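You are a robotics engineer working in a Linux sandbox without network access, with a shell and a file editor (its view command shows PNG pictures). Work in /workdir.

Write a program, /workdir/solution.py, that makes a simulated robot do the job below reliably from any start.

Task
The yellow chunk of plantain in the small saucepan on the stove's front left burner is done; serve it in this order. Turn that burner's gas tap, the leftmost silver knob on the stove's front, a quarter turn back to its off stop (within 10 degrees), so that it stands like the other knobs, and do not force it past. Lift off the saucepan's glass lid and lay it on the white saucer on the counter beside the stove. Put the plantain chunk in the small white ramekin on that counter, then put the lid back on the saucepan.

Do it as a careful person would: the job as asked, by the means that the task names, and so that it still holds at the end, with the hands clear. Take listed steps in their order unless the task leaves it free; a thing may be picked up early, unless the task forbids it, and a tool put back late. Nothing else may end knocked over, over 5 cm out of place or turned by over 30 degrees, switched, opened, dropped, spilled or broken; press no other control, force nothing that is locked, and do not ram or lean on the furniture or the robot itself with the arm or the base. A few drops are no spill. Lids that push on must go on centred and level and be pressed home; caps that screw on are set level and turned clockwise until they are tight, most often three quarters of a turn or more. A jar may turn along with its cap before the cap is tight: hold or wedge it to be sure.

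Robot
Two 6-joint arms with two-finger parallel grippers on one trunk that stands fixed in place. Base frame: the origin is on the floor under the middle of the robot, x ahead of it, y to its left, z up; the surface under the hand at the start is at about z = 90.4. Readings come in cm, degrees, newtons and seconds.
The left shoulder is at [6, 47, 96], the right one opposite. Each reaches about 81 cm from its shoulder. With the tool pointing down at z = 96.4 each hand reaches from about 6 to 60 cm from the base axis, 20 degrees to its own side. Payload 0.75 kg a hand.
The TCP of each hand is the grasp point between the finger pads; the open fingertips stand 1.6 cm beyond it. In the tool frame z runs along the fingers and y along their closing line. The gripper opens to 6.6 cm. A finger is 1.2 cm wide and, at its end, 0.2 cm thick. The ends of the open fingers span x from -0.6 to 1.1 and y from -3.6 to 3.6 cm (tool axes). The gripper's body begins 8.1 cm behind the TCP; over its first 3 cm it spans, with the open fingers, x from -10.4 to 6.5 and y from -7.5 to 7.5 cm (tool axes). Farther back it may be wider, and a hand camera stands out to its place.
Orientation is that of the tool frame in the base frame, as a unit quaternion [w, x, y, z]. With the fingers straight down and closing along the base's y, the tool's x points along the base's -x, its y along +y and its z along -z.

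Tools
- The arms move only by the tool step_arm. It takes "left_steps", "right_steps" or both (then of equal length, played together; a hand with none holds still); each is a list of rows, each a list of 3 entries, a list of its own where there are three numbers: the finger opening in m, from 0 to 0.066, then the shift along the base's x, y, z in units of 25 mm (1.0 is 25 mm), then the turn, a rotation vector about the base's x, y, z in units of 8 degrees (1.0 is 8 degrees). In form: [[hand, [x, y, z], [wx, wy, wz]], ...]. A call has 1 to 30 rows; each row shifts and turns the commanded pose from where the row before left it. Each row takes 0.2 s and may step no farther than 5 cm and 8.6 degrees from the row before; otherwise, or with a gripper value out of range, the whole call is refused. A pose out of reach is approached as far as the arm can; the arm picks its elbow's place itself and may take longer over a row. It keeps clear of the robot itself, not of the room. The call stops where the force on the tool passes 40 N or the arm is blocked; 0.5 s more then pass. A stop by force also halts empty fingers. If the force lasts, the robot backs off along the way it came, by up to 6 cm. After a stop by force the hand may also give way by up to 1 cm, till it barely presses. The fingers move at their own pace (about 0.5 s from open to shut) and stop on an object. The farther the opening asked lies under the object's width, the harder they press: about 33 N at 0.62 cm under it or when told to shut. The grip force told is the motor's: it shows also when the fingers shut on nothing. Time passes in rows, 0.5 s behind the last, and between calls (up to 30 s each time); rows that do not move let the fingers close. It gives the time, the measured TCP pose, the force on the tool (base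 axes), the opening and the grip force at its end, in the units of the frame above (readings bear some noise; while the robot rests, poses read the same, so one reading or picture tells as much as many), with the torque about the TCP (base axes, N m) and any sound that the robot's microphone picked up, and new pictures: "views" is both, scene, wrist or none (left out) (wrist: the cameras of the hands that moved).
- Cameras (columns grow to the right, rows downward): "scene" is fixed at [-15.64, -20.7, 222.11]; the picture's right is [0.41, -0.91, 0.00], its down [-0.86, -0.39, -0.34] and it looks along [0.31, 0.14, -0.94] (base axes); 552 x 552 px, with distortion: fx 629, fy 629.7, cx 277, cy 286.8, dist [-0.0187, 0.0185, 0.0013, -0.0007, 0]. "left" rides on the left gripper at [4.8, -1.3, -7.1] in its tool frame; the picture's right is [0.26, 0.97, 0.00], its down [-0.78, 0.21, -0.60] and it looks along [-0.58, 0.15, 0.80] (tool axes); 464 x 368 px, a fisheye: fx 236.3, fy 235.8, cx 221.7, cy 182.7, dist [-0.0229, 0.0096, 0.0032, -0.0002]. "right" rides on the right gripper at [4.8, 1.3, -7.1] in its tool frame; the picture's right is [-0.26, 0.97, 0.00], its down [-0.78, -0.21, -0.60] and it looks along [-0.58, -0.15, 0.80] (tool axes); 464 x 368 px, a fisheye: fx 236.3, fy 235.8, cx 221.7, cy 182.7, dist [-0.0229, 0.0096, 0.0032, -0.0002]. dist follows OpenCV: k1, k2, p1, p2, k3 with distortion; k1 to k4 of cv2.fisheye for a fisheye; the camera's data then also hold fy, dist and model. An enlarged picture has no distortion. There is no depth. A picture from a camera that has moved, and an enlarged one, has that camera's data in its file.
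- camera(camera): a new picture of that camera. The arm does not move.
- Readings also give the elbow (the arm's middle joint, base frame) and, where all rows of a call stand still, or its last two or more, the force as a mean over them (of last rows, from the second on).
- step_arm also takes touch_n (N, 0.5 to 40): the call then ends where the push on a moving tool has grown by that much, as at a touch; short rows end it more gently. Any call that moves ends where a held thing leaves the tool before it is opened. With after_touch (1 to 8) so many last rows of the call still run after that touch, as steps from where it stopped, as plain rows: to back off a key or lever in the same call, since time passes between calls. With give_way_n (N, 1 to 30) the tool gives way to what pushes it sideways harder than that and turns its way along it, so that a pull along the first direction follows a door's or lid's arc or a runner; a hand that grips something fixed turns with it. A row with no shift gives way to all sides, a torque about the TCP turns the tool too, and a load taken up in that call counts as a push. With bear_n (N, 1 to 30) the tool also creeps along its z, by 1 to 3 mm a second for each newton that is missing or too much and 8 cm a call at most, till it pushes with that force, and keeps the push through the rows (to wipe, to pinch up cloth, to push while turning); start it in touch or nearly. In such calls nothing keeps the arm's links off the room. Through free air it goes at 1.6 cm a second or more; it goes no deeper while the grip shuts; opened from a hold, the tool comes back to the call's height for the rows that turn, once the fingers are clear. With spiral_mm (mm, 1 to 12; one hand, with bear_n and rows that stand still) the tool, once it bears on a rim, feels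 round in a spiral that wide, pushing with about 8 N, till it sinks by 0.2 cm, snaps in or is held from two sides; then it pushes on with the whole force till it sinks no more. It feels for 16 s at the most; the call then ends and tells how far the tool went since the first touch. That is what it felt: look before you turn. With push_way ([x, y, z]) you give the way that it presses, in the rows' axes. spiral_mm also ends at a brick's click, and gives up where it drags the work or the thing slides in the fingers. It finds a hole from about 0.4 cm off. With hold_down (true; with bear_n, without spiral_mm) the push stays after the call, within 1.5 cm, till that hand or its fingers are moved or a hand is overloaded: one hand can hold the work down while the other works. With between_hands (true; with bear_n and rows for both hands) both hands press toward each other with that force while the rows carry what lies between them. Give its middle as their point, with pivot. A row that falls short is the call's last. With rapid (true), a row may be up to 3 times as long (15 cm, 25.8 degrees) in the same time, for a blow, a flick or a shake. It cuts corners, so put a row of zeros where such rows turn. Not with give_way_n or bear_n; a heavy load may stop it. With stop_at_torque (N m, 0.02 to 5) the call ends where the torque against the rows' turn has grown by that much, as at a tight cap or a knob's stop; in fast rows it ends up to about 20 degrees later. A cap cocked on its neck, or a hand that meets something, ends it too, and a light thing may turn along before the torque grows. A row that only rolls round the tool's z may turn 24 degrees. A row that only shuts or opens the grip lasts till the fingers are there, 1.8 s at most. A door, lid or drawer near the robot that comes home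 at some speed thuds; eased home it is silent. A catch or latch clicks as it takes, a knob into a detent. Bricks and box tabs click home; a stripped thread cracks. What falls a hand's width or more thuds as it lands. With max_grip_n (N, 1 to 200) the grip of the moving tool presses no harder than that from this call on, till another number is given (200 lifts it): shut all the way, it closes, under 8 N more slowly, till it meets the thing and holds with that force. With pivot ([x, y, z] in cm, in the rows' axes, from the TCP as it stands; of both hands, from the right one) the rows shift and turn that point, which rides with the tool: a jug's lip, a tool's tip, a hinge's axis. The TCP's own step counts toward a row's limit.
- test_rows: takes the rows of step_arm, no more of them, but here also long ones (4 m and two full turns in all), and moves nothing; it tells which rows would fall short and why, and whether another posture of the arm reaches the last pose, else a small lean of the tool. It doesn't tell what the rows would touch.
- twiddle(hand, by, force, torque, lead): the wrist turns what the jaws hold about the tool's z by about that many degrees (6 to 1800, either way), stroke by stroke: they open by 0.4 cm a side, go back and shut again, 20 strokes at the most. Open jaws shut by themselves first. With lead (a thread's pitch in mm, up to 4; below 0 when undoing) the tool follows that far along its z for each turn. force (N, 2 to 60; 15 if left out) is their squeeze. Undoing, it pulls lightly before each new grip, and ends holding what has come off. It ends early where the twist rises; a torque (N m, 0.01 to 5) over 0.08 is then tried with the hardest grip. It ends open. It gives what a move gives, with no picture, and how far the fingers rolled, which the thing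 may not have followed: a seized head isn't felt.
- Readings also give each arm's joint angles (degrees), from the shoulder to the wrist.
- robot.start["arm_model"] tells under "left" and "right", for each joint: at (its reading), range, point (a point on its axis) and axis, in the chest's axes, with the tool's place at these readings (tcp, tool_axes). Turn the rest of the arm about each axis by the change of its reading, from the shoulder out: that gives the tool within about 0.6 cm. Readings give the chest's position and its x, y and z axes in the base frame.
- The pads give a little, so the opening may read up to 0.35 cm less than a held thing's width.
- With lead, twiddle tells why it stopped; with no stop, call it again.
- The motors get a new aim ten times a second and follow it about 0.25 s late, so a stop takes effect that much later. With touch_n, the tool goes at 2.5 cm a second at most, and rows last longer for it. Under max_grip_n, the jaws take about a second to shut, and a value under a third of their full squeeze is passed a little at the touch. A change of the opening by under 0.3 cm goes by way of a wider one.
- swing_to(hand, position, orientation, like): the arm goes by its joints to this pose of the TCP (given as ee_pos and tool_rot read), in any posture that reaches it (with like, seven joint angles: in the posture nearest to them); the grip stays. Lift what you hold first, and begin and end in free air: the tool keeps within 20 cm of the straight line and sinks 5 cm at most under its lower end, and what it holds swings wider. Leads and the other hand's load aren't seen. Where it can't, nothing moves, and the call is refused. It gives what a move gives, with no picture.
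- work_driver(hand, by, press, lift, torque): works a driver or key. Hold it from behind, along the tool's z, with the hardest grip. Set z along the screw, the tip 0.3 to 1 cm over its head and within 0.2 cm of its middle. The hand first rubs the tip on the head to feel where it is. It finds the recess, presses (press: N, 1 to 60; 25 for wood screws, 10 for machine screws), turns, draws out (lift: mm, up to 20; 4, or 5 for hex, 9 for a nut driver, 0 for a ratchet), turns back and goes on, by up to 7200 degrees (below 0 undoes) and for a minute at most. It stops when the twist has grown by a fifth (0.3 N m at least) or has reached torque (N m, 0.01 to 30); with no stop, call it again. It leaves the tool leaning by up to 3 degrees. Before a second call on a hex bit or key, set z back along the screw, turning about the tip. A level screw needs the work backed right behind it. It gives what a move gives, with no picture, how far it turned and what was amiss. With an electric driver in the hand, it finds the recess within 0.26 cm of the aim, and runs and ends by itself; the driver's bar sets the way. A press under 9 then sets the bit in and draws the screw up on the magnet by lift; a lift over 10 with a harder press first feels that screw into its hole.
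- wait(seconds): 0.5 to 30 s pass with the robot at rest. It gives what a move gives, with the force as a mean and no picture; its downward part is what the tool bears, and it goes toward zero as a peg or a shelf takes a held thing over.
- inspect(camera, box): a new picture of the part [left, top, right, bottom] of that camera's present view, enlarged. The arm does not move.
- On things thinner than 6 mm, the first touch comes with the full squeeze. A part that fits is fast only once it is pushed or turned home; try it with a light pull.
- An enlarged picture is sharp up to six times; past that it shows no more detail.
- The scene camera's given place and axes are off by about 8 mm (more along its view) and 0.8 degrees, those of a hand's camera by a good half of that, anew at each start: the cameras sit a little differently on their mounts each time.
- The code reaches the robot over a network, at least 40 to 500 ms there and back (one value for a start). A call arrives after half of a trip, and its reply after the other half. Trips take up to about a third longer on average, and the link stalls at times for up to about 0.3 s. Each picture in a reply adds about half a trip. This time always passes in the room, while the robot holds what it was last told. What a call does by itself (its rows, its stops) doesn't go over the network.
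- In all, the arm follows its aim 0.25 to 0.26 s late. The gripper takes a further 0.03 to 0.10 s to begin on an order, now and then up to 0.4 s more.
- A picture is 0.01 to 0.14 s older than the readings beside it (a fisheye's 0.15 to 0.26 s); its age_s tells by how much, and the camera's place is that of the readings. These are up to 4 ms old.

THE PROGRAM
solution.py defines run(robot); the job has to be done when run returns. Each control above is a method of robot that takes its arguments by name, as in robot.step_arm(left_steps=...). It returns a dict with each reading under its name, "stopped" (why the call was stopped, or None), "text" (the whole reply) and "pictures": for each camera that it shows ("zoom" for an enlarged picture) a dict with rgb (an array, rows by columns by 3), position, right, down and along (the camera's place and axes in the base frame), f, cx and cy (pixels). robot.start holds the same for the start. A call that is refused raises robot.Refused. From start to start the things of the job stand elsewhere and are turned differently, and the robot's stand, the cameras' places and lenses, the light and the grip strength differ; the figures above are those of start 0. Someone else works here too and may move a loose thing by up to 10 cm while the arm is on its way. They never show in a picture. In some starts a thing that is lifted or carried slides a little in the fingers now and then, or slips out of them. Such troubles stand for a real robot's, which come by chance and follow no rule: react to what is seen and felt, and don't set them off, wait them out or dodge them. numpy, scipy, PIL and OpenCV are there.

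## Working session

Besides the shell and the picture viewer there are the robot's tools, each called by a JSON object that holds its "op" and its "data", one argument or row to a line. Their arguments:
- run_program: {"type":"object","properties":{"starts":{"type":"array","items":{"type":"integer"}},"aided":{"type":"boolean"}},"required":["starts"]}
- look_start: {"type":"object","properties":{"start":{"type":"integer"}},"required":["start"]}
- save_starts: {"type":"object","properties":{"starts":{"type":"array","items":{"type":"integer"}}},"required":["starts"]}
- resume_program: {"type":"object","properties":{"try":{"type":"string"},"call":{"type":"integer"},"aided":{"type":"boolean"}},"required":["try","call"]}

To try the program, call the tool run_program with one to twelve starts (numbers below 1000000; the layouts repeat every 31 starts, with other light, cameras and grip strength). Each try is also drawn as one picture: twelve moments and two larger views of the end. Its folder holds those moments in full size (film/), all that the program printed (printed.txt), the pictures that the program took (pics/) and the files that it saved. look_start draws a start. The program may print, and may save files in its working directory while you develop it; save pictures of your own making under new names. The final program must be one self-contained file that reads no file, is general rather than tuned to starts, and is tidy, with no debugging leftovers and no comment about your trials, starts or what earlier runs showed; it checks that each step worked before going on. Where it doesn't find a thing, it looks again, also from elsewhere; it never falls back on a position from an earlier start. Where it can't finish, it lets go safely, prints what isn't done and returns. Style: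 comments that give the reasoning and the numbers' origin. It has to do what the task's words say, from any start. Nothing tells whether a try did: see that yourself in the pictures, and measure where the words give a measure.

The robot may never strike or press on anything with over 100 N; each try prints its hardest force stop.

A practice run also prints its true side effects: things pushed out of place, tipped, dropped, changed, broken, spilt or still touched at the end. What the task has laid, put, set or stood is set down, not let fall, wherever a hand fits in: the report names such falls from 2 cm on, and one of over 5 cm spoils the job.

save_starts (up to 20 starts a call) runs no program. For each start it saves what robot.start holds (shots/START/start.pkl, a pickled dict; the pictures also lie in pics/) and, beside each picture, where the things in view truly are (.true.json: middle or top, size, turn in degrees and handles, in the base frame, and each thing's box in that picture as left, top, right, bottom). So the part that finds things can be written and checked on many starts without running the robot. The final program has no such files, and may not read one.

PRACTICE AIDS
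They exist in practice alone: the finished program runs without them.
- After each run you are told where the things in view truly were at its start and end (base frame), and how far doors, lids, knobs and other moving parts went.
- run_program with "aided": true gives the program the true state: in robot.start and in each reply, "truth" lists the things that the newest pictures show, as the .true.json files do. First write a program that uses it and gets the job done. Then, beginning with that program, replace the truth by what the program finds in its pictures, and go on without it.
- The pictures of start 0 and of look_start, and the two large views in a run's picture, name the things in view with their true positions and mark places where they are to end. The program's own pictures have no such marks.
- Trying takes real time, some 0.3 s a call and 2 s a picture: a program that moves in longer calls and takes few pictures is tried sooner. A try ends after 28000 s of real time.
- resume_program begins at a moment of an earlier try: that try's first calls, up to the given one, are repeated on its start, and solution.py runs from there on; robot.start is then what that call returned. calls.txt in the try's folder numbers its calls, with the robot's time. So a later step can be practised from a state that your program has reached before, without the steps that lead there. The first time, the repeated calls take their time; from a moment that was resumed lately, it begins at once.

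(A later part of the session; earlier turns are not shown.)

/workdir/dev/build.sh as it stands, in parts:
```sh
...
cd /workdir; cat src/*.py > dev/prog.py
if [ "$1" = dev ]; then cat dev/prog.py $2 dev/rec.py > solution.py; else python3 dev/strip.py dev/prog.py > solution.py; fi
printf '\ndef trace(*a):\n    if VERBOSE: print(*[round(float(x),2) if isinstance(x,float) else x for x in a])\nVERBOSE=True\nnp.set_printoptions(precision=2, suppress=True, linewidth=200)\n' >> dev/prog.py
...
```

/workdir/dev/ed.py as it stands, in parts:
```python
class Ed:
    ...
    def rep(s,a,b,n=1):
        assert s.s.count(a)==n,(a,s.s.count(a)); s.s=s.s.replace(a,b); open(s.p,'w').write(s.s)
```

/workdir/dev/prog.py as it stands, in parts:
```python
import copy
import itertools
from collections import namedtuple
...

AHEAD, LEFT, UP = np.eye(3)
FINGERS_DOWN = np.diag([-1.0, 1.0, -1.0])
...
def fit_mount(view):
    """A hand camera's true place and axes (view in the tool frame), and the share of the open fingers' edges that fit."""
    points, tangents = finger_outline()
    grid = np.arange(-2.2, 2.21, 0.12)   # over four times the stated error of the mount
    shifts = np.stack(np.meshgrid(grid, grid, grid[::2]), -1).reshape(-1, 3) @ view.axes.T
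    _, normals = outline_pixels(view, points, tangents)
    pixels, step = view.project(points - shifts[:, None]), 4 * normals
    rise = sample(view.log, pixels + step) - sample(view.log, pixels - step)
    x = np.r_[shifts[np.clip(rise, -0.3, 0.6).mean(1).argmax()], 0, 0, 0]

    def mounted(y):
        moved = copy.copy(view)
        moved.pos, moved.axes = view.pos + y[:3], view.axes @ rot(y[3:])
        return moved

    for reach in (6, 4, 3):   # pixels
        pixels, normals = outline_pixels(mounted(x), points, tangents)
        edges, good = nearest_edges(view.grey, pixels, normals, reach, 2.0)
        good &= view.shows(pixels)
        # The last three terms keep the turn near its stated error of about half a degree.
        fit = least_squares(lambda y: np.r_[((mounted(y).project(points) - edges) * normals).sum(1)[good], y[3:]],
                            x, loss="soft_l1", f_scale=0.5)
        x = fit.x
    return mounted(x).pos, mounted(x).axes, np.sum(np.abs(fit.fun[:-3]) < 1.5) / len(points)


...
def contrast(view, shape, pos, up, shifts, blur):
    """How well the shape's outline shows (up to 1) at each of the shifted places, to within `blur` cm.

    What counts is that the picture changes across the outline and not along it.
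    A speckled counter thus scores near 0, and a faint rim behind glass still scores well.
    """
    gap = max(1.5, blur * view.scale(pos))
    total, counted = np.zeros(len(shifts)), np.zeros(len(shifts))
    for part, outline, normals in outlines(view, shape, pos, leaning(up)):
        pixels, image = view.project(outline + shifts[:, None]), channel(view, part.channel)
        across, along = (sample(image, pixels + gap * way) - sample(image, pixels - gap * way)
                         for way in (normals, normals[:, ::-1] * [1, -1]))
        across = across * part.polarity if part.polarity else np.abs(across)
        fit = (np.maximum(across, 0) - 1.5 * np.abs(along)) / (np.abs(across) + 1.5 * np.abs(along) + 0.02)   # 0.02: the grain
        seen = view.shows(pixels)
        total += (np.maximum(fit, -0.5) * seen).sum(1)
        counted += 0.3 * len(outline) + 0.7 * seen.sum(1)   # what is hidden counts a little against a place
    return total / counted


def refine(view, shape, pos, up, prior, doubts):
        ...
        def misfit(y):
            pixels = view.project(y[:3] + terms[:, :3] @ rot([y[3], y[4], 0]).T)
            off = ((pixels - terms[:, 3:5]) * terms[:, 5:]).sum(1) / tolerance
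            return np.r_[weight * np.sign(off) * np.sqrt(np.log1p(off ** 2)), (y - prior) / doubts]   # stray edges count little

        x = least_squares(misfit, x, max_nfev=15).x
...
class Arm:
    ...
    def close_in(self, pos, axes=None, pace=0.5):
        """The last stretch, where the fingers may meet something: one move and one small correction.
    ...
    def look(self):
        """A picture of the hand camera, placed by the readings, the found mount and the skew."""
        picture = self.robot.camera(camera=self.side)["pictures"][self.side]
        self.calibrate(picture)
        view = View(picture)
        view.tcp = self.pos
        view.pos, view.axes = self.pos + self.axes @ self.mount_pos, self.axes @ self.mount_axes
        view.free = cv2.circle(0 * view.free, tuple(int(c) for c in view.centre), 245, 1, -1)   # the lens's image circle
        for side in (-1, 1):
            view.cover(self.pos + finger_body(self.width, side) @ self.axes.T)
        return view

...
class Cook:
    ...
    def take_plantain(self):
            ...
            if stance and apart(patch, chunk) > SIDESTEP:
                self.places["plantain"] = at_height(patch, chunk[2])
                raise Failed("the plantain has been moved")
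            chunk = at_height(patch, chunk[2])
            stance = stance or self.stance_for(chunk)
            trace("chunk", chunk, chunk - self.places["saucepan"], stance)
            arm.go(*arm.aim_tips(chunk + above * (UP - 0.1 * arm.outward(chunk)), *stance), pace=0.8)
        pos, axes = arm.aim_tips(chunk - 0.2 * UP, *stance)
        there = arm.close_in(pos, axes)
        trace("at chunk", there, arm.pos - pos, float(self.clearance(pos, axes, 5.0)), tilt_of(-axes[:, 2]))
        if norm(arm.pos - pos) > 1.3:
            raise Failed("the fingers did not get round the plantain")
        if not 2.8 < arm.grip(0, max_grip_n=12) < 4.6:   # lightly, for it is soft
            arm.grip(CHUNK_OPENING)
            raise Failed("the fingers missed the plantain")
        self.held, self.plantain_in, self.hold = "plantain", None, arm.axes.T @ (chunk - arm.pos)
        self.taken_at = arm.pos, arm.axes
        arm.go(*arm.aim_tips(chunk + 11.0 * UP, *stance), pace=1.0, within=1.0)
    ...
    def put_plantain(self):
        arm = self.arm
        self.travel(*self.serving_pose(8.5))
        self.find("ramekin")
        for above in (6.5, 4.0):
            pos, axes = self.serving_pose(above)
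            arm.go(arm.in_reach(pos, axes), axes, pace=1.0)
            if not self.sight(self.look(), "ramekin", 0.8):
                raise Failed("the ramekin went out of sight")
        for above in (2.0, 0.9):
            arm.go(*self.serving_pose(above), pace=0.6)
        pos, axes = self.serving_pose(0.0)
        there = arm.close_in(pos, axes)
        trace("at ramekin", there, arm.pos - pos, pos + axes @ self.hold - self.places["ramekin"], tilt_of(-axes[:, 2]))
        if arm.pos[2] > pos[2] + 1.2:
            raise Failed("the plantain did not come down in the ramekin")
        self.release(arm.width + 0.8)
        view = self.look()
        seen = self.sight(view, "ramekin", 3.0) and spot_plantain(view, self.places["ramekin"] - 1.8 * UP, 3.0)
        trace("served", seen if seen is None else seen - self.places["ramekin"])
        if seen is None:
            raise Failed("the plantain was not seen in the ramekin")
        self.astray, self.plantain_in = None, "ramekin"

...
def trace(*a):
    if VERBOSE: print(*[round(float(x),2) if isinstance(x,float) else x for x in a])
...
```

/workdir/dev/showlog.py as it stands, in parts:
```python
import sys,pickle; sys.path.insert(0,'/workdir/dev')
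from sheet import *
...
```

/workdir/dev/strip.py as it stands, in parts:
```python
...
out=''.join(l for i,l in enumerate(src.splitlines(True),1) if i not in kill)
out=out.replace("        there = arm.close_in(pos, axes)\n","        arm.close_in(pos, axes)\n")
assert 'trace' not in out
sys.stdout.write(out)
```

```bash
cd /workdir; python3 - <<'EOF'
import sys; sys.path.insert(0,'/workdir/dev')
from ed import Ed
e=Ed('src/10_base.py')
e.rep('AHEAD, LEFT, UP = np.eye(3)','LEFT, UP = np.eye(3)[1:]')
e.rep('''    """A hand camera's true place and axes (view in the tool frame), and the share of the open fingers' edges that fit."""''',
'''    """A hand camera's true place and axes (view in the tool frame), and the share of the fingers' edges that fit."""''')
e.rep('''import copy
''','''"""Serve the plantain: gas off, lid onto the saucer, chunk into the ramekin, lid back onto the pan.

The fixed camera finds the things roughly. The arms' readings are off by millimetres and degrees,
so each approach is steered by the camera on that hand, which also checks each step's result.
Lengths are in cm and angles in degrees.
"""
import copy
''')
e=Ed('src/15_shapes.py')
e.rep('''        fit = (np.maximum(across, 0) - 1.5 * np.abs(along)) / (np.abs(across) + 1.5 * np.abs(along) + 0.02)   # 0.02: the grain
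''','''        against = 1.5 * np.abs(along)
        fit = (np.maximum(across, 0) - against) / (np.abs(across) + against + 0.02)   # 0.02 is the pictures' grain
''')
e.rep('''            return np.r_[weight * np.sign(off) * np.sqrt(np.log1p(off ** 2)), (y - prior) / doubts]   # stray edges count little
''','''            off = np.sign(off) * np.sqrt(np.log1p(off ** 2))   # so stray edges count little
            return np.r_[weight * off, (y - prior) / doubts]
''')
e=Ed('src/20_arm.py')
e.rep('''245, 1, -1)   # the lens's image circle''','''245, 1, -1)   # the image circle''')
e=Ed('src/40_cook.py')
e.rep('''        there = arm.close_in(pos, axes)
''','''        arm.close_in(pos, axes)
''',2)
e.rep('trace("at chunk", there, ','trace("at chunk", ')
e.rep('trace("at ramekin", there, ','trace("at ramekin", ')
e=Ed('dev/strip.py')
e.rep('''out=out.replace("        there = arm.close_in(pos, axes)\\n","        arm.close_in(pos, axes)\\n")\n''','')
EOF
grep -n "AHEAD" src/* dev/*.py | grep -v prog.py | head -3; dev/build.sh; awk 'length>120{print FILENAME":"FNR": "length}' solution.py; grep -n -i -E "start [0-9]|run [0-9]|trial|tried|earlier|debug|truth|open\(" solution.py; python3 - <<'EOF'
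import re
s=open('/workdir/solution.py').read()
print([s[:m.start()].count('\n') for m in re.finditer(r'\n\n\n\n',s)])
L=s.split('\n')
for i,l in enumerate(L):
    if (l.startswith('def ') or l.startswith('class ') or l.startswith('# ---')) and not(L[i-1]=='' and (L[i-2]=='' or L[i-2].startswith('# ---'))): print(i+1,l[:60])
EOF
dev/build.sh dev
```

```text
dev/x_probe2.py:6:        ax = slanted(35, h); fwd = rot(h*UP) @ AHEAD
[]
402 # ----------------------------------------------------------
```

{"op": "run_program", "data": {
  "starts": [139,140,141,142,143,144,145,146,147,148,149,150],
  "aided": true
}}

```text
start 139: the program ran to its end; ended at 253 s after 157 calls; force stops 0; side effects: none; picture: runs/031_start139/film.png
truly, at the start (base frame, cm): front left burner knob middle [33.1, -32.4, 85.4], turned to 90.0 degrees (shut 0.0, open 160.0); saucepan lid middle [48.5, -35.8, 103.0], turned -90.0 degrees; saucer middle [57.1, -6.1, 90.9], turned 65.0 degrees; fried plantain chunk middle [48.5, -35.8, 95.3], turned -90.0 degrees; ramekin middle [40.2, -7.5, 92.5], turned -67.0 degrees; saucepan middle [46.1, -41.7, 97.5], turned -112.0 degrees; spark button middle [33.5, -26.0, 85.1], slid to -0.0 (shut 0.0, open 0.4); back left burner knob middle [33.1, -39.9, 85.4], turned to 0.0 degrees (shut 0.0, open 160.0); oven knob middle [33.1, -50.0, 85.4], turned to 0.0 degrees (shut 0.0, open 210.0); back right burner knob middle [33.1, -59.8, 85.4], turned to 0.0 degrees (shut 0.0, open 160.0); stew pot lid middle [52.5, -64.0, 104.3], turned -90.0 degrees
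truly, at the end (base frame, cm): front left burner knob middle [33.1, -32.4, 85.4], turned to -0.0 degrees (shut 0.0, open 160.0); saucepan lid middle [48.4, -35.5, 103.1], turned -88.0 degrees; saucer middle [57.2, -6.1, 90.9], turned 66.0 degrees; fried plantain chunk middle [40.4, -7.6, 92.1], turned -53.0 degrees; ramekin middle [40.2, -7.5, 92.5], turned -67.0 degrees; saucepan middle [46.1, -41.7, 97.5], turned -112.0 degrees; spark button middle [33.5, -26.0, 85.1], slid to -0.0 (shut 0.0, open 0.4); back left burner knob middle [33.1, -39.9, 85.4], turned to 0.0 degrees (shut 0.0, open 160.0); oven knob middle [33.1, -50.0, 85.4], turned to 0.0 degrees (shut 0.0, open 210.0); stew pot lid middle [52.5, -64.0, 104.3], turned -90.0 degrees; back right burner knob middle [33.1, -59.8, 85.4], turned to 0.0 degrees (shut 0.0, open 160.0)
truly, parts that move: front left burner knob turns from 0 (shut) to 160 (open) degrees: 90 at the start, -0 to 90 on the way, -0 at the end; spark button slides from 0 (shut) to 4 (open) mm: -0 at the start, -0 to -0 on the way, -0 at the end; back left burner knob turns from 0 (shut) to 160 (open) degrees: 0 at the start, 0 to 0 on the way, 0 at the end; oven knob turns from 0 (shut) to 210 (open) degrees: 0 at the start, 0 to 0 on the way, 0 at the end; back right burner knob turns from 0 (shut) to 160 (open) degrees: 0 at the start, 0 to 0 on the way, 0 at the end; front right burner knob turns from 0 (shut) to 160 (open) degrees: 0 at the start, 0 to 0 on the way, 0 at the end; oven door turns from 0 (shut) to 88 (open) degrees: -0 at the start, -0 to -0 on the way, -0 at the end; hood fan turns from 0 (shut) to 360 (open) degrees: 0 at the start, 0 to 0 on the way, 0 at the end

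start 140: the program ran to its end; ended at 329 s after 220 calls; force stops 0; side effects: none; picture: runs/031_start140/film.png
truly, at the start (base frame, cm): front left burner knob middle [28.1, -17.4, 85.4], turned to 90.0 degrees (shut 0.0, open 160.0); saucepan lid middle [43.5, -20.8, 103.0], turned -90.0 degrees; saucer middle [55.6, 7.7, 90.9], turned -11.0 degrees; fried plantain chunk middle [43.5, -20.8, 95.3], turned -90.0 degrees; ramekin middle [35.0, 4.8, 92.5], turned -72.0 degrees; saucepan middle [41.1, -26.7, 97.5], turned -112.0 degrees; back left burner knob middle [28.1, -24.9, 85.4], turned to 0.0 degrees (shut 0.0, open 160.0); spark button middle [28.5, -11.0, 85.1], slid to -0.0 (shut 0.0, open 0.4); oven knob middle [28.1, -35.0, 85.4], turned to 0.0 degrees (shut 0.0, open 210.0); stew pot lid middle [47.5, -49.0, 104.3], turned -90.0 degrees; stew pot middle [47.5, -49.0, 97.7], turned -30.0 degrees; back right burner knob middle [28.1, -44.8, 85.4], turned to 0.0 degrees (shut 0.0, open 160.0); gas valve middle [20.0, -60.8, 116.8], turned to -0.0 degrees (shut 0.0, open 90.0); tall pot lid middle [68.5, -21.8, 108.0], turned -90.0 degrees; tall pot middle [68.5, -21.8, 99.6], turned -70.0 degrees; front right burner knob middle [28.1, -52.6, 85.4], turned to 0.0 degrees (shut 0.0, open 160.0)
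truly, at the end (base frame, cm): front left burner knob middle [28.1, -17.4, 85.4], turned to -0.0 degrees (shut 0.0, open 160.0); saucepan lid middle [43.5, -20.8, 103.0], turned -89.0 degrees; saucer middle [55.6, 7.6, 90.9], turned -11.0 degrees; fried plantain chunk middle [35.3, 5.2, 92.1], turned -64.0 degrees; ramekin middle [35.0, 4.8, 92.5], turned -72.0 degrees; saucepan middle [41.1, -26.7, 97.5], turned -112.0 degrees; back left burner knob middle [28.1, -24.9, 85.4], turned to 0.0 degrees (shut 0.0, open 160.0); spark button middle [28.5, -11.0, 85.1], slid to -0.0 (shut 0.0, open 0.4); oven knob middle [28.1, -35.0, 85.4], turned to 0.0 degrees (shut 0.0, open 210.0); stew pot lid middle [47.5, -49.0, 104.3], turned -90.0 degrees; stew pot middle [47.5, -49.0, 97.7], turned -30.0 degrees; back right burner knob middle [28.1, -44.8, 85.4], turned to 0.0 degrees (shut 0.0, open 160.0); gas valve middle [20.0, -60.8, 116.8], turned to -0.0 degrees (shut 0.0, open 90.0); tall pot lid middle [68.5, -21.8, 108.0], turned -90.0 degrees; tall pot middle [68.5, -21.8, 99.6], turned -70.0 degrees; front right burner knob middle [28.1, -52.6, 85.4], turned to 0.0 degrees (shut 0.0, open 160.0)
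truly, parts that move: front left burner knob turns from 0 (shut) to 160 (open) degrees: 90 at the start, -0 to 90 on the way, -0 at the end; back left burner knob turns from 0 (shut) to 160 (open) degrees: 0 at the start, 0 to 0 on the way, 0 at the end; spark button slides from 0 (shut) to 4 (open) mm: -0 at the start, -0 to -0 on the way, -0 at the end; oven knob turns from 0 (shut) to 210 (open) degrees: 0 at the start, 0 to 0 on the way, 0 at the end; back right burner knob turns from 0 (shut) to 160 (open) degrees: 0 at the start, 0 to 0 on the way, 0 at the end; gas valve turns from 0 (shut) to 90 (open) degrees: -0 at the start, -0 to -0 on the way, -0 at the end; front right burner knob turns from 0 (shut) to 160 (open) degrees: 0 at the start, 0 to 0 on the way, 0 at the end; oven door turns from 0 (shut) to 88 (open) degrees: -0 at the start, -0 to -0 on the way, -0 at the end

start 141: the program ran to its end; ended at 230 s after 146 calls; force stops 0; side effects: none; picture: runs/031_start141/film.png
truly, at the start (base frame, cm): front left burner knob middle [28.1, -27.4, 85.4], turned to 90.0 degrees (shut 0.0, open 160.0); saucepan lid middle [43.5, -30.8, 103.0], turned -90.0 degrees; saucer middle [57.5, -8.6, 90.9], turned 99.0 degrees; fried plantain chunk middle [43.5, -30.8, 95.3], turned -90.0 degrees; ramekin middle [37.3, -1.7, 92.5], turned -93.0 degrees; saucepan middle [41.1, -36.7, 97.5], turned -112.0 degrees; back left burner knob middle [28.1, -34.9, 85.4], turned to 0.0 degrees (shut 0.0, open 160.0); spark button middle [28.5, -21.0, 85.1], slid to -0.0 (shut 0.0, open 0.4); oven knob middle [28.1, -45.0, 85.4], turned to 0.0 degrees (shut 0.0, open 210.0); stew pot lid middle [47.5, -59.0, 104.3], turned -90.0 degrees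; back right burner knob middle [28.1, -54.8, 85.4], turned to 0.0 degrees (shut 0.0, open 160.0); stew pot middle [47.5, -59.0, 97.7], turned -30.0 degrees; tall pot lid middle [68.5, -31.8, 108.0], turned -90.0 degrees; front right burner knob middle [28.1, -62.6, 85.4], turned to 0.0 degrees (shut 0.0, open 160.0)
truly, at the end (base frame, cm): front left burner knob middle [28.1, -27.4, 85.4], turned to -0.0 degrees (shut 0.0, open 160.0); saucepan lid middle [43.4, -30.7, 103.0], turned -90.0 degrees; saucer middle [57.4, -8.5, 90.9], turned 99.0 degrees; fried plantain chunk middle [37.2, -1.4, 92.1], turned -59.0 degrees; ramekin middle [37.3, -1.7, 92.5], turned -93.0 degrees; saucepan middle [41.1, -36.7, 97.5], turned -112.0 degrees; back left burner knob middle [28.1, -34.9, 85.4], turned to 0.0 degrees (shut 0.0, open 160.0); spark button middle [28.5, -21.0, 85.1], slid to -0.0 (shut 0.0, open 0.4); oven knob middle [28.1, -45.0, 85.4], turned to 0.0 degrees (shut 0.0, open 210.0); stew pot lid middle [47.5, -59.0, 104.3], turned -90.0 degrees; back right burner knob middle [28.1, -54.8, 85.4], turned to 0.0 degrees (shut 0.0, open 160.0); stew pot middle [47.5, -59.0, 97.7], turned -30.0 degrees; tall pot lid middle [68.5, -31.8, 108.0], turned -90.0 degrees; front right burner knob middle [28.1, -62.6, 85.4], turned to 0.0 degrees (shut 0.0, open 160.0)
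truly, parts that move: front left burner knob turns from 0 (shut) to 160 (open) degrees: 90 at the start, -0 to 90 on the way, -0 at the end; back left burner knob turns from 0 (shut) to 160 (open) degrees: 0 at the start, 0 to 0 on the way, 0 at the end; spark button slides from 0 (shut) to 4 (open) mm: -0 at the start, -0 to -0 on the way, -0 at the end; oven knob turns from 0 (shut) to 210 (open) degrees: 0 at the start, 0 to 0 on the way, 0 at the end; back right burner knob turns from 0 (shut) to 160 (open) degrees: 0 at the start, 0 to 0 on the way, 0 at the end; front right burner knob turns from 0 (shut) to 160 (open) degrees: 0 at the start, 0 to 0 on the way, 0 at the end; oven door turns from 0 (shut) to 88 (open) degrees: -0 at the start, -0 to -0 on the way, -0 at the end; hood fan turns from 0 (shut) to 360 (open) degrees: 0 at the start, 0 to 0 on the way, 0 at the end

start 142: the program ran to its end; ended at 312 s after 225 calls; force stops 0; side effects: none; picture: runs/031_start142/film.png
truly, at the start (base frame, cm): front left burner knob middle [38.1, -17.4, 85.4], turned to 90.0 degrees (shut 0.0, open 160.0); saucepan lid middle [53.5, -20.8, 103.0], turned -90.0 degrees; saucer middle [60.6, 14.4, 90.9], turned 88.0 degrees; fried plantain chunk middle [53.5, -20.8, 95.3], turned -90.0 degrees; ramekin middle [45.4, 2.1, 92.5], turned 94.0 degrees; saucepan middle [51.1, -26.7, 97.5], turned -112.0 degrees; back left burner knob middle [38.1, -24.9, 85.4], turned to 0.0 degrees (shut 0.0, open 160.0); spark button middle [38.5, -11.0, 85.1], slid to -0.0 (shut 0.0, open 0.4); oven knob middle [38.1, -35.0, 85.4], turned to 0.0 degrees (shut 0.0, open 210.0); gas valve middle [30.0, -60.8, 116.8], turned to -0.0 degrees (shut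 0.0, open 90.0); back right burner knob middle [38.1, -44.8, 85.4], turned to 0.0 degrees (shut 0.0, open 160.0); stew pot lid middle [57.5, -49.0, 104.3], turned -90.0 degrees
truly, at the end (base frame, cm): front left burner knob middle [38.1, -17.4, 85.4], turned to -0.0 degrees (shut 0.0, open 160.0); saucepan lid middle [53.7, -20.7, 103.0], turned -91.0 degrees; saucer middle [60.7, 14.3, 90.9], turned 88.0 degrees; fried plantain chunk middle [46.2, 3.2, 92.1], turned -67.0 degrees; ramekin middle [45.4, 2.1, 92.5], turned 93.0 degrees; saucepan middle [51.1, -26.7, 97.5], turned -112.0 degrees; back left burner knob middle [38.1, -24.9, 85.4], turned to 0.0 degrees (shut 0.0, open 160.0); spark button middle [38.5, -11.0, 85.1], slid to -0.0 (shut 0.0, open 0.4); oven knob middle [38.1, -35.0, 85.4], turned to 0.0 degrees (shut 0.0, open 210.0); gas valve middle [30.0, -60.8, 116.8], turned to -0.0 degrees (shut 0.0, open 90.0); back right burner knob middle [38.1, -44.8, 85.4], turned to 0.0 degrees (shut 0.0, open 160.0); stew pot lid middle [57.5, -49.0, 104.3], turned -90.0 degrees
truly, parts that move: front left burner knob turns from 0 (shut) to 160 (open) degrees: 90 at the start, -0 to 90 on the way, -0 at the end; back left burner knob turns from 0 (shut) to 160 (open) degrees: 0 at the start, 0 to 0 on the way, 0 at the end; spark button slides from 0 (shut) to 4 (open) mm: -0 at the start, -0 to -0 on the way, -0 at the end; oven knob turns from 0 (shut) to 210 (open) degrees: 0 at the start, 0 to 0 on the way, 0 at the end; gas valve turns from 0 (shut) to 90 (open) degrees: -0 at the start, -0 to -0 on the way, -0 at the end; back right burner knob turns from 0 (shut) to 160 (open) degrees: 0 at the start, 0 to 0 on the way, 0 at the end; front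 right burner knob turns from 0 (shut) to 160 (open) degrees: 0 at the start, 0 to 0 on the way, 0 at the end; oven door turns from 0 (shut) to 88 (open) degrees: -0 at the start, -0 to -0 on the way, -0 at the end

start 143: the program ran to its end; ended at 373 s after 222 calls; force stops 0; side effects: none; picture: runs/031_start143/film.png
truly, at the start (base frame, cm): front left burner knob middle [28.1, -17.4, 85.4], turned to 90.0 degrees (shut 0.0, open 160.0); saucepan lid middle [43.5, -20.8, 103.0], turned -90.0 degrees; saucer middle [50.6, 13.7, 90.9], turned -67.0 degrees; fried plantain chunk middle [43.5, -20.8, 95.3], turned -90.0 degrees; ramekin middle [34.4, 9.2, 92.5], turned 85.0 degrees; saucepan middle [41.1, -26.7, 97.5], turned -112.0 degrees; stew pot lid middle [47.5, -49.0, 104.3], turned -90.0 degrees; back left burner knob middle [28.1, -24.9, 85.4], turned to 0.0 degrees (shut 0.0, open 160.0); oven knob middle [28.1, -35.0, 85.4], turned to 0.0 degrees (shut 0.0, open 210.0); stew pot middle [47.5, -49.0, 97.7], turned -30.0 degrees; back right burner knob middle [28.1, -44.8, 85.4], turned to 0.0 degrees (shut 0.0, open 160.0); spark button middle [28.5, -11.0, 85.1], slid to -0.0 (shut 0.0, open 0.4); tall pot lid middle [68.5, -21.8, 108.0], turned -90.0 degrees; front right burner knob middle [28.1, -52.6, 85.4], turned to 0.0 degrees (shut 0.0, open 160.0); tall pot middle [68.5, -21.8, 99.6], turned -70.0 degrees
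truly, at the end (base frame, cm): front left burner knob middle [28.1, -17.4, 85.4], turned to 0.0 degrees (shut 0.0, open 160.0); saucepan lid middle [43.5, -20.8, 103.0], turned -91.0 degrees; saucer middle [50.6, 13.7, 90.9], turned -67.0 degrees; fried plantain chunk middle [34.8, 10.5, 92.1], turned -62.0 degrees; ramekin middle [34.3, 9.2, 92.5], turned 85.0 degrees; saucepan middle [41.1, -26.7, 97.5], turned -112.0 degrees; stew pot lid middle [47.5, -49.0, 104.3], turned -90.0 degrees; back left burner knob middle [28.1, -24.9, 85.4], turned to 0.0 degrees (shut 0.0, open 160.0); oven knob middle [28.1, -35.0, 85.4], turned to 0.0 degrees (shut 0.0, open 210.0); stew pot middle [47.5, -49.0, 97.7], turned -30.0 degrees; back right burner knob middle [28.1, -44.8, 85.4], turned to 0.0 degrees (shut 0.0, open 160.0); spark button middle [28.5, -11.0, 85.1], slid to -0.0 (shut 0.0, open 0.4); tall pot lid middle [68.5, -21.8, 108.0], turned -90.0 degrees; front right burner knob middle [28.1, -52.6, 85.4], turned to 0.0 degrees (shut 0.0, open 160.0); tall pot middle [68.5, -21.8, 99.6], turned -70.0 degrees
truly, parts that move: front left burner knob turns from 0 (shut) to 160 (open) degrees: 90 at the start, -0 to 90 on the way, 0 at the end; back left burner knob turns from 0 (shut) to 160 (open) degrees: 0 at the start, 0 to 0 on the way, 0 at the end; oven knob turns from 0 (shut) to 210 (open) degrees: 0 at the start, 0 to 0 on the way, 0 at the end; back right burner knob turns from 0 (shut) to 160 (open) degrees: 0 at the start, 0 to 0 on the way, 0 at the end; spark button slides from 0 (shut) to 4 (open) mm: -0 at the start, -0 to -0 on the way, -0 at the end; front right burner knob turns from 0 (shut) to 160 (open) degrees: 0 at the start, 0 to 0 on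 the way, 0 at the end; oven door turns from 0 (shut) to 88 (open) degrees: -0 at the start, -0 to -0 on the way, -0 at the end; hood fan turns from 0 (shut) to 360 (open) degrees: 0 at the start, 0 to 0 on the way, 0 at the end

start 144: the program ran to its end; ended at 425 s after 220 calls; force stops 0; side effects: none; picture: runs/031_start144/film.png
truly, at the start (base frame, cm): front left burner knob middle [28.1, -17.4, 85.4], turned to 90.0 degrees (shut 0.0, open 160.0); saucepan lid middle [43.5, -20.8, 103.0], turned -90.0 degrees; saucer middle [54.3, 14.4, 90.9], turned -52.0 degrees; fried plantain chunk middle [43.5, -20.8, 95.3], turned -90.0 degrees; ramekin middle [33.8, 1.2, 92.5], turned -82.0 degrees; saucepan middle [41.1, -26.7, 97.5], turned -112.0 degrees; stew pot lid middle [47.5, -49.0, 104.3], turned -90.0 degrees; back left burner knob middle [28.1, -24.9, 85.4], turned to 0.0 degrees (shut 0.0, open 160.0); oven knob middle [28.1, -35.0, 85.4], turned to 0.0 degrees (shut 0.0, open 210.0); stew pot middle [47.5, -49.0, 97.7], turned -30.0 degrees; back right burner knob middle [28.1, -44.8, 85.4], turned to 0.0 degrees (shut 0.0, open 160.0); spark button middle [28.5, -11.0, 85.1], slid to -0.0 (shut 0.0, open 0.4); front right burner knob middle [28.1, -52.6, 85.4], turned to 0.0 degrees (shut 0.0, open 160.0); tall pot lid middle [68.5, -21.8, 108.0], turned -90.0 degrees; tall pot middle [68.5, -21.8, 99.6], turned -70.0 degrees
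truly, at the end (base frame, cm): front left burner knob middle [28.1, -17.4, 85.4], turned to -0.0 degrees (shut 0.0, open 160.0); saucepan lid middle [43.6, -20.8, 103.0], turned -83.0 degrees; saucer middle [54.3, 14.4, 90.9], turned -52.0 degrees; fried plantain chunk middle [34.0, 1.4, 92.1], turned -65.0 degrees; ramekin middle [33.8, 1.2, 92.5], turned -82.0 degrees; saucepan middle [41.1, -26.7, 97.5], turned -112.0 degrees; stew pot lid middle [47.5, -49.0, 104.3], turned -90.0 degrees; back left burner knob middle [28.1, -24.9, 85.4], turned to 0.0 degrees (shut 0.0, open 160.0); oven knob middle [28.1, -35.0, 85.4], turned to 0.0 degrees (shut 0.0, open 210.0); stew pot middle [47.5, -49.0, 97.7], turned -30.0 degrees; back right burner knob middle [28.1, -44.8, 85.4], turned to 0.0 degrees (shut 0.0, open 160.0); spark button middle [28.5, -11.0, 85.1], slid to -0.0 (shut 0.0, open 0.4); front right burner knob middle [28.1, -52.6, 85.4], turned to 0.0 degrees (shut 0.0, open 160.0); tall pot lid middle [68.5, -21.8, 108.0], turned -90.0 degrees; tall pot middle [68.5, -21.8, 99.6], turned -70.0 degrees
truly, parts that move: front left burner knob turns from 0 (shut) to 160 (open) degrees: 90 at the start, -0 to 90 on the way, -0 at the end; back left burner knob turns from 0 (shut) to 160 (open) degrees: 0 at the start, 0 to 0 on the way, 0 at the end; oven knob turns from 0 (shut) to 210 (open) degrees: 0 at the start, 0 to 0 on the way, 0 at the end; back right burner knob turns from 0 (shut) to 160 (open) degrees: 0 at the start, 0 to 0 on the way, 0 at the end; spark button slides from 0 (shut) to 4 (open) mm: -0 at the start, -0 to -0 on the way, -0 at the end; front right burner knob turns from 0 (shut) to 160 (open) degrees: 0 at the start, 0 to 0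 on the way, 0 at the end; oven door turns from 0 (shut) to 88 (open) degrees: -0 at the start, -0 to -0 on the way, -0 at the end; hood fan turns from 0 (shut) to 360 (open) degrees: 0 at the start, 0 to 0 on the way, 0 at the end

start 145: the program ran to its end; ended at 201 s after 145 calls; force stops 0; side effects: none; picture: runs/031_start145/film.png
truly, at the start (base frame, cm): front left burner knob middle [28.1, -32.4, 85.4], turned to 90.0 degrees (shut 0.0, open 160.0); saucepan lid middle [43.5, -35.8, 103.0], turned -90.0 degrees; saucer middle [54.9, -9.1, 90.9], turned 100.0 degrees; fried plantain chunk middle [43.5, -35.8, 95.3], turned -90.0 degrees; ramekin middle [34.7, -12.3, 92.5], turned -97.0 degrees; saucepan middle [41.1, -41.7, 97.5], turned -112.0 degrees; spark button middle [28.5, -26.0, 85.1], slid to -0.0 (shut 0.0, open 0.4); back left burner knob middle [28.1, -39.9, 85.4], turned to 0.0 degrees (shut 0.0, open 160.0); oven knob middle [28.1, -50.0, 85.4], turned to 0.0 degrees (shut 0.0, open 210.0); stew pot lid middle [47.5, -64.0, 104.3], turned -90.0 degrees; tall pot lid middle [68.5, -36.8, 108.0], turned -90.0 degrees; back right burner knob middle [28.1, -59.8, 85.4], turned to 0.0 degrees (shut 0.0, open 160.0); stew pot middle [47.5, -64.0, 97.7], turned -30.0 degrees; tall pot middle [68.5, -36.8, 99.6], turned -70.0 degrees
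truly, at the end (base frame, cm): front left burner knob middle [28.1, -32.4, 85.4], turned to -0.0 degrees (shut 0.0, open 160.0); saucepan lid middle [43.4, -35.8, 103.0], turned -90.0 degrees; saucer middle [54.9, -9.0, 90.9], turned 100.0 degrees; fried plantain chunk middle [34.8, -12.1, 92.1], turned -56.0 degrees; ramekin middle [34.7, -12.3, 92.5], turned -97.0 degrees; saucepan middle [41.1, -41.7, 97.5], turned -112.0 degrees; spark button middle [28.5, -26.0, 85.1], slid to -0.0 (shut 0.0, open 0.4); back left burner knob middle [28.1, -39.9, 85.4], turned to 0.0 degrees (shut 0.0, open 160.0); oven knob middle [28.1, -50.0, 85.4], turned to 0.0 degrees (shut 0.0, open 210.0); stew pot lid middle [47.5, -64.0, 104.3], turned -90.0 degrees; tall pot lid middle [68.5, -36.8, 108.0], turned -90.0 degrees; back right burner knob middle [28.1, -59.8, 85.4], turned to 0.0 degrees (shut 0.0, open 160.0); stew pot middle [47.5, -64.0, 97.7], turned -30.0 degrees; tall pot middle [68.5, -36.8, 99.6], turned -70.0 degrees
truly, parts that move: front left burner knob turns from 0 (shut) to 160 (open) degrees: 90 at the start, -0 to 90 on the way, -0 at the end; spark button slides from 0 (shut) to 4 (open) mm: -0 at the start, -0 to -0 on the way, -0 at the end; back left burner knob turns from 0 (shut) to 160 (open) degrees: 0 at the start, 0 to 0 on the way, 0 at the end; oven knob turns from 0 (shut) to 210 (open) degrees: 0 at the start, 0 to 0 on the way, 0 at the end; back right burner knob turns from 0 (shut) to 160 (open) degrees: 0 at the start, 0 to 0 on the way, 0 at the end; front right burner knob turns from 0 (shut) to 160 (open) degrees: 0 at the start, 0 to 0 on the way, 0 at the end; oven door turns from 0 (shut) to 88 (open) degrees: -0 at the start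, -0 to -0 on the way, -0 at the end

start 146: the program ran to its end; ended at 374 s after 222 calls; force stops 0; side effects: none; picture: runs/031_start146/film.png
truly, at the start (base frame, cm): front left burner knob middle [38.1, -17.4, 85.4], turned to 90.0 degrees (shut 0.0, open 160.0); saucepan lid middle [53.5, -20.8, 103.0], turned -90.0 degrees; saucer middle [63.8, 14.4, 90.9], turned -105.0 degrees; fried plantain chunk middle [53.5, -20.8, 95.3], turned -90.0 degrees; ramekin middle [47.4, 6.7, 92.5], turned 75.0 degrees; saucepan middle [51.1, -26.7, 97.5], turned -112.0 degrees; back left burner knob middle [38.1, -24.9, 85.4], turned to 0.0 degrees (shut 0.0, open 160.0); spark button middle [38.5, -11.0, 85.1], slid to -0.0 (shut 0.0, open 0.4); oven knob middle [38.1, -35.0, 85.4], turned to 0.0 degrees (shut 0.0, open 210.0); back right burner knob middle [38.1, -44.8, 85.4], turned to 0.0 degrees (shut 0.0, open 160.0); gas valve middle [30.0, -60.8, 116.8], turned to -0.0 degrees (shut 0.0, open 90.0); stew pot lid middle [57.5, -49.0, 104.3], turned -90.0 degrees
truly, at the end (base frame, cm): front left burner knob middle [38.1, -17.4, 85.4], turned to -0.0 degrees (shut 0.0, open 160.0); saucepan lid middle [53.1, -20.8, 103.2], turned -94.0 degrees; saucer middle [63.9, 14.5, 90.9], turned -105.0 degrees; fried plantain chunk middle [48.5, 7.9, 92.1], turned -68.0 degrees; ramekin middle [47.4, 6.7, 92.5], turned 75.0 degrees; saucepan middle [51.1, -26.7, 97.5], turned -112.0 degrees; back left burner knob middle [38.1, -24.9, 85.4], turned to 0.0 degrees (shut 0.0, open 160.0); spark button middle [38.5, -11.0, 85.1], slid to -0.0 (shut 0.0, open 0.4); oven knob middle [38.1, -35.0, 85.4], turned to 0.0 degrees (shut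 0.0, open 210.0); gas valve middle [30.0, -60.8, 116.8], turned to -0.0 degrees (shut 0.0, open 90.0); back right burner knob middle [38.1, -44.8, 85.4], turned to 0.0 degrees (shut 0.0, open 160.0); stew pot lid middle [57.5, -49.0, 104.3], turned -90.0 degrees
truly, parts that move: front left burner knob turns from 0 (shut) to 160 (open) degrees: 90 at the start, -0 to 90 on the way, -0 at the end; back left burner knob turns from 0 (shut) to 160 (open) degrees: 0 at the start, 0 to 0 on the way, 0 at the end; spark button slides from 0 (shut) to 4 (open) mm: -0 at the start, -0 to -0 on the way, -0 at the end; oven knob turns from 0 (shut) to 210 (open) degrees: 0 at the start, 0 to 0 on the way, 0 at the end; back right burner knob turns from 0 (shut) to 160 (open) degrees: 0 at the start, 0 to 0 on the way, 0 at the end; gas valve turns from 0 (shut) to 90 (open) degrees: -0 at the start, -0 to -0 on the way, -0 at the end; front right burner knob turns from 0 (shut) to 160 (open) degrees: 0 at the start, 0 to 0 on the way, 0 at the end; oven door turns from 0 (shut) to 88 (open) degrees: -0 at the start, -0 to -0 on the way, -0 at the end

start 147: the program ran to its end; ended at 309 s after 223 calls; force stops 0; side effects: none; picture: runs/031_start147/film.png
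truly, at the start (base frame, cm): front left burner knob middle [28.1, -17.4, 85.4], turned to 90.0 degrees (shut 0.0, open 160.0); saucepan lid middle [43.5, -20.8, 103.0], turned -90.0 degrees; saucer middle [55.3, 8.8, 90.9], turned 133.0 degrees; fried plantain chunk middle [43.5, -20.8, 95.3], turned -90.0 degrees; ramekin middle [36.6, 7.8, 92.5], turned 171.0 degrees; saucepan middle [41.1, -26.7, 97.5], turned -112.0 degrees; back left burner knob middle [28.1, -24.9, 85.4], turned to 0.0 degrees (shut 0.0, open 160.0); spark button middle [28.5, -11.0, 85.1], slid to -0.0 (shut 0.0, open 0.4); oven knob middle [28.1, -35.0, 85.4], turned to 0.0 degrees (shut 0.0, open 210.0); stew pot lid middle [47.5, -49.0, 104.3], turned -90.0 degrees; stew pot middle [47.5, -49.0, 97.7], turned -30.0 degrees; back right burner knob middle [28.1, -44.8, 85.4], turned to 0.0 degrees (shut 0.0, open 160.0); tall pot lid middle [68.5, -21.8, 108.0], turned -90.0 degrees
truly, at the end (base frame, cm): front left burner knob middle [28.1, -17.4, 85.4], turned to -0.0 degrees (shut 0.0, open 160.0); saucepan lid middle [43.5, -20.8, 103.0], turned -87.0 degrees; saucer middle [55.3, 8.8, 90.9], turned 133.0 degrees; fried plantain chunk middle [37.3, 9.2, 92.1], turned -64.0 degrees; ramekin middle [36.6, 7.8, 92.5], turned 171.0 degrees; saucepan middle [41.1, -26.7, 97.5], turned -112.0 degrees; back left burner knob middle [28.1, -24.9, 85.4], turned to 0.0 degrees (shut 0.0, open 160.0); spark button middle [28.5, -11.0, 85.1], slid to -0.0 (shut 0.0, open 0.4); oven knob middle [28.1, -35.0, 85.4], turned to 0.0 degrees (shut 0.0, open 210.0); stew pot lid middle [47.5, -49.0, 104.3], turned -90.0 degrees; stew pot middle [47.5, -49.0, 97.7], turned -30.0 degrees; back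 right burner knob middle [28.1, -44.8, 85.4], turned to 0.0 degrees (shut 0.0, open 160.0); tall pot lid middle [68.5, -21.8, 108.0], turned -90.0 degrees
truly, parts that move: front left burner knob turns from 0 (shut) to 160 (open) degrees: 90 at the start, -0 to 90 on the way, -0 at the end; back left burner knob turns from 0 (shut) to 160 (open) degrees: 0 at the start, 0 to 0 on the way, 0 at the end; spark button slides from 0 (shut) to 4 (open) mm: -0 at the start, -0 to -0 on the way, -0 at the end; oven knob turns from 0 (shut) to 210 (open) degrees: 0 at the start, 0 to 0 on the way, 0 at the end; back right burner knob turns from 0 (shut) to 160 (open) degrees: 0 at the start, 0 to 0 on the way, 0 at the end; front right burner knob turns from 0 (shut) to 160 (open) degrees: 0 at the start, 0 to 0 on the way, 0 at the end; oven door turns from 0 (shut) to 88 (open) degrees: -0 at the start, -0 to -0 on the way, -0 at the end; hood fan turns from 0 (shut) to 360 (open) degrees: 0 at the start, 0 to 0 on the way, 0 at the end

start 148: the program ran to its end; ended at 201 s after 145 calls; force stops 0; side effects: none; picture: runs/031_start148/film.png
truly, at the start (base frame, cm): front left burner knob middle [33.1, -32.4, 85.4], turned to 90.0 degrees (shut 0.0, open 160.0); saucepan lid middle [48.5, -35.8, 103.0], turned -90.0 degrees; saucer middle [61.9, -11.1, 90.9], turned -128.0 degrees; fried plantain chunk middle [48.5, -35.8, 95.3], turned -90.0 degrees; ramekin middle [42.9, -7.3, 92.5], turned -57.0 degrees; saucepan middle [46.1, -41.7, 97.5], turned -112.0 degrees; spark button middle [33.5, -26.0, 85.1], slid to -0.0 (shut 0.0, open 0.4); back left burner knob middle [33.1, -39.9, 85.4], turned to 0.0 degrees (shut 0.0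, open 160.0); oven knob middle [33.1, -50.0, 85.4], turned to 0.0 degrees (shut 0.0, open 210.0); stew pot lid middle [52.5, -64.0, 104.3], turned -90.0 degrees
truly, at the end (base frame, cm): front left burner knob middle [33.1, -32.4, 85.4], turned to -0.0 degrees (shut 0.0, open 160.0); saucepan lid middle [48.4, -35.7, 103.0], turned -88.0 degrees; saucer middle [62.1, -11.0, 90.9], turned -128.0 degrees; fried plantain chunk middle [42.9, -7.1, 92.1], turned -53.0 degrees; ramekin middle [42.9, -7.3, 92.5], turned -57.0 degrees; saucepan middle [46.1, -41.7, 97.5], turned -112.0 degrees; spark button middle [33.5, -26.0, 85.1], slid to -0.0 (shut 0.0, open 0.4); back left burner knob middle [33.1, -39.9, 85.4], turned to 0.0 degrees (shut 0.0, open 160.0); oven knob middle [33.1, -50.0, 85.4], turned to 0.0 degrees (shut 0.0, open 210.0)
truly, parts that move: front left burner knob turns from 0 (shut) to 160 (open) degrees: 90 at the start, -0 to 90 on the way, -0 at the end; spark button slides from 0 (shut) to 4 (open) mm: -0 at the start, -0 to -0 on the way, -0 at the end; back left burner knob turns from 0 (shut) to 160 (open) degrees: 0 at the start, 0 to 0 on the way, 0 at the end; oven knob turns from 0 (shut) to 210 (open) degrees: 0 at the start, 0 to 0 on the way, 0 at the end; back right burner knob turns from 0 (shut) to 160 (open) degrees: 0 at the start, 0 to 0 on the way, 0 at the end; front right burner knob turns from 0 (shut) to 160 (open) degrees: 0 at the start, 0 to 0 on the way, 0 at the end; oven door turns from 0 (shut) to 88 (open) degrees: -0 at the start, -0 to -0 on the way, -0 at the end; hood fan turns from 0 (shut) to 360 (open) degrees: 0 at the start, 0 to 0 on the way, 0 at the end

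start 149: the program ran to its end; ended at 352 s after 224 calls; force stops 0; side effects: none; picture: runs/031_start149/film.png
truly, at the start (base frame, cm): front left burner knob middle [28.1, -17.4, 85.4], turned to 90.0 degrees (shut 0.0, open 160.0); saucepan lid middle [43.5, -20.8, 103.0], turned -90.0 degrees; saucer middle [54.8, 8.3, 90.9], turned 71.0 degrees; fried plantain chunk middle [43.5, -20.8, 95.3], turned -90.0 degrees; ramekin middle [35.0, 7.7, 92.5], turned -124.0 degrees; saucepan middle [41.1, -26.7, 97.5], turned -112.0 degrees; back left burner knob middle [28.1, -24.9, 85.4], turned to 0.0 degrees (shut 0.0, open 160.0); spark button middle [28.5, -11.0, 85.1], slid to -0.0 (shut 0.0, open 0.4); oven knob middle [28.1, -35.0, 85.4], turned to 0.0 degrees (shut 0.0, open 210.0); stew pot lid middle [47.5, -49.0, 104.3], turned -90.0 degrees; back right burner knob middle [28.1, -44.8, 85.4], turned to 0.0 degrees (shut 0.0, open 160.0); stew pot middle [47.5, -49.0, 97.7], turned -30.0 degrees; tall pot lid middle [68.5, -21.8, 108.0], turned -90.0 degrees; front right burner knob middle [28.1, -52.6, 85.4], turned to 0.0 degrees (shut 0.0, open 160.0); tall pot middle [68.5, -21.8, 99.6], turned -70.0 degrees
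truly, at the end (base frame, cm): front left burner knob middle [28.1, -17.4, 85.4], turned to -0.0 degrees (shut 0.0, open 160.0); saucepan lid middle [43.5, -20.8, 103.0], turned -88.0 degrees; saucer middle [54.9, 8.4, 90.9], turned 71.0 degrees; fried plantain chunk middle [35.4, 9.0, 92.1], turned -62.0 degrees; ramekin middle [35.0, 7.8, 92.5], turned -123.0 degrees; saucepan middle [41.1, -26.7, 97.5], turned -112.0 degrees; back left burner knob middle [28.1, -24.9, 85.4], turned to 0.0 degrees (shut 0.0, open 160.0); spark button middle [28.5, -11.0, 85.1], slid to -0.0 (shut 0.0, open 0.4); oven knob middle [28.1, -35.0, 85.4], turned to 0.0 degrees (shut 0.0, open 210.0); stew pot lid middle [47.5, -49.0, 104.3], turned -90.0 degrees; gas valve middle [20.0, -60.8, 116.8], turned to -0.0 degrees (shut 0.0, open 90.0); stew pot middle [47.5, -49.0, 97.7], turned -30.0 degrees; back right burner knob middle [28.1, -44.8, 85.4], turned to 0.0 degrees (shut 0.0, open 160.0); tall pot lid middle [68.5, -21.8, 108.0], turned -90.0 degrees
truly, parts that move: front left burner knob turns from 0 (shut) to 160 (open) degrees: 90 at the start, -0 to 90 on the way, -0 at the end; back left burner knob turns from 0 (shut) to 160 (open) degrees: 0 at the start, 0 to 0 on the way, 0 at the end; spark button slides from 0 (shut) to 4 (open) mm: -0 at the start, -0 to -0 on the way, -0 at the end; oven knob turns from 0 (shut) to 210 (open) degrees: 0 at the start, 0 to 0 on the way, 0 at the end; back right burner knob turns from 0 (shut) to 160 (open) degrees: 0 at the start, 0 to 0 on the way, 0 at the end; front right burner knob turns from 0 (shut) to 160 (open) degrees: 0 at the start, 0 to 0 on the way, 0 at the end; oven door turns from 0 (shut) to 88 (open) degrees: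 -0 at the start, -0 to -0 on the way, -0 at the end; gas valve turns from 0 (shut) to 90 (open) degrees: -0 at the start, -0 to -0 on the way, -0 at the end

start 150: the program ran to its end; ended at 236 s after 150 calls; force stops 0; side effects: none; picture: runs/031_start150/film.png
truly, at the start (base frame, cm): front left burner knob middle [33.1, -37.4, 85.4], turned to 90.0 degrees (shut 0.0, open 160.0); saucepan lid middle [48.5, -40.8, 103.0], turned -90.0 degrees; saucer middle [62.2, -15.9, 90.9], turned 140.0 degrees; fried plantain chunk middle [48.5, -40.8, 95.3], turned -90.0 degrees; ramekin middle [44.0, -4.5, 92.5], turned 152.0 degrees; saucepan middle [46.1, -46.7, 97.5], turned -112.0 degrees; spark button middle [33.5, -31.0, 85.1], slid to -0.0 (shut 0.0, open 0.4); back left burner knob middle [33.1, -44.9, 85.4], turned to 0.0 degrees (shut 0.0, open 160.0); oven knob middle [33.1, -55.0, 85.4], turned to 0.0 degrees (shut 0.0, open 210.0)
truly, at the end (base frame, cm): front left burner knob middle [33.1, -37.4, 85.4], turned to -0.0 degrees (shut 0.0, open 160.0); saucepan lid middle [48.5, -40.8, 103.0], turned -90.0 degrees; saucer middle [62.3, -15.9, 90.9], turned 140.0 degrees; fried plantain chunk middle [44.1, -3.8, 92.1], turned -52.0 degrees; ramekin middle [43.8, -4.4, 92.5], turned 153.0 degrees; saucepan middle [46.1, -46.7, 97.5], turned -112.0 degrees; spark button middle [33.5, -31.0, 85.1], slid to -0.0 (shut 0.0, open 0.4); back left burner knob middle [33.1, -44.9, 85.4], turned to 0.0 degrees (shut 0.0, open 160.0); oven knob middle [33.1, -55.0, 85.4], turned to 0.0 degrees (shut 0.0, open 210.0)
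truly, parts that move: front left burner knob turns from 0 (shut) to 160 (open) degrees: 90 at the start, -0 to 90 on the way, -0 at the end; spark button slides from 0 (shut) to 4 (open) mm: -0 at the start, -0 to -0 on the way, -0 at the end; back left burner knob turns from 0 (shut) to 160 (open) degrees: 0 at the start, 0 to 0 on the way, 0 at the end; oven knob turns from 0 (shut) to 210 (open) degrees: 0 at the start, 0 to 0 on the way, 0 at the end; back right burner knob turns from 0 (shut) to 160 (open) degrees: 0 at the start, 0 to 0 on the way, 0 at the end; gas valve turns from 0 (shut) to 90 (open) degrees: -0 at the start, -0 to -0 on the way, -0 at the end; front right burner knob turns from 0 (shut) to 160 (open) degrees: 0 at the start, 0 to 0 on the way, 0 at the end; oven door turns from 0 (shut) to 88 (open) degrees: -0 at the start, -0 to -0 on the way, -0 at the end
```

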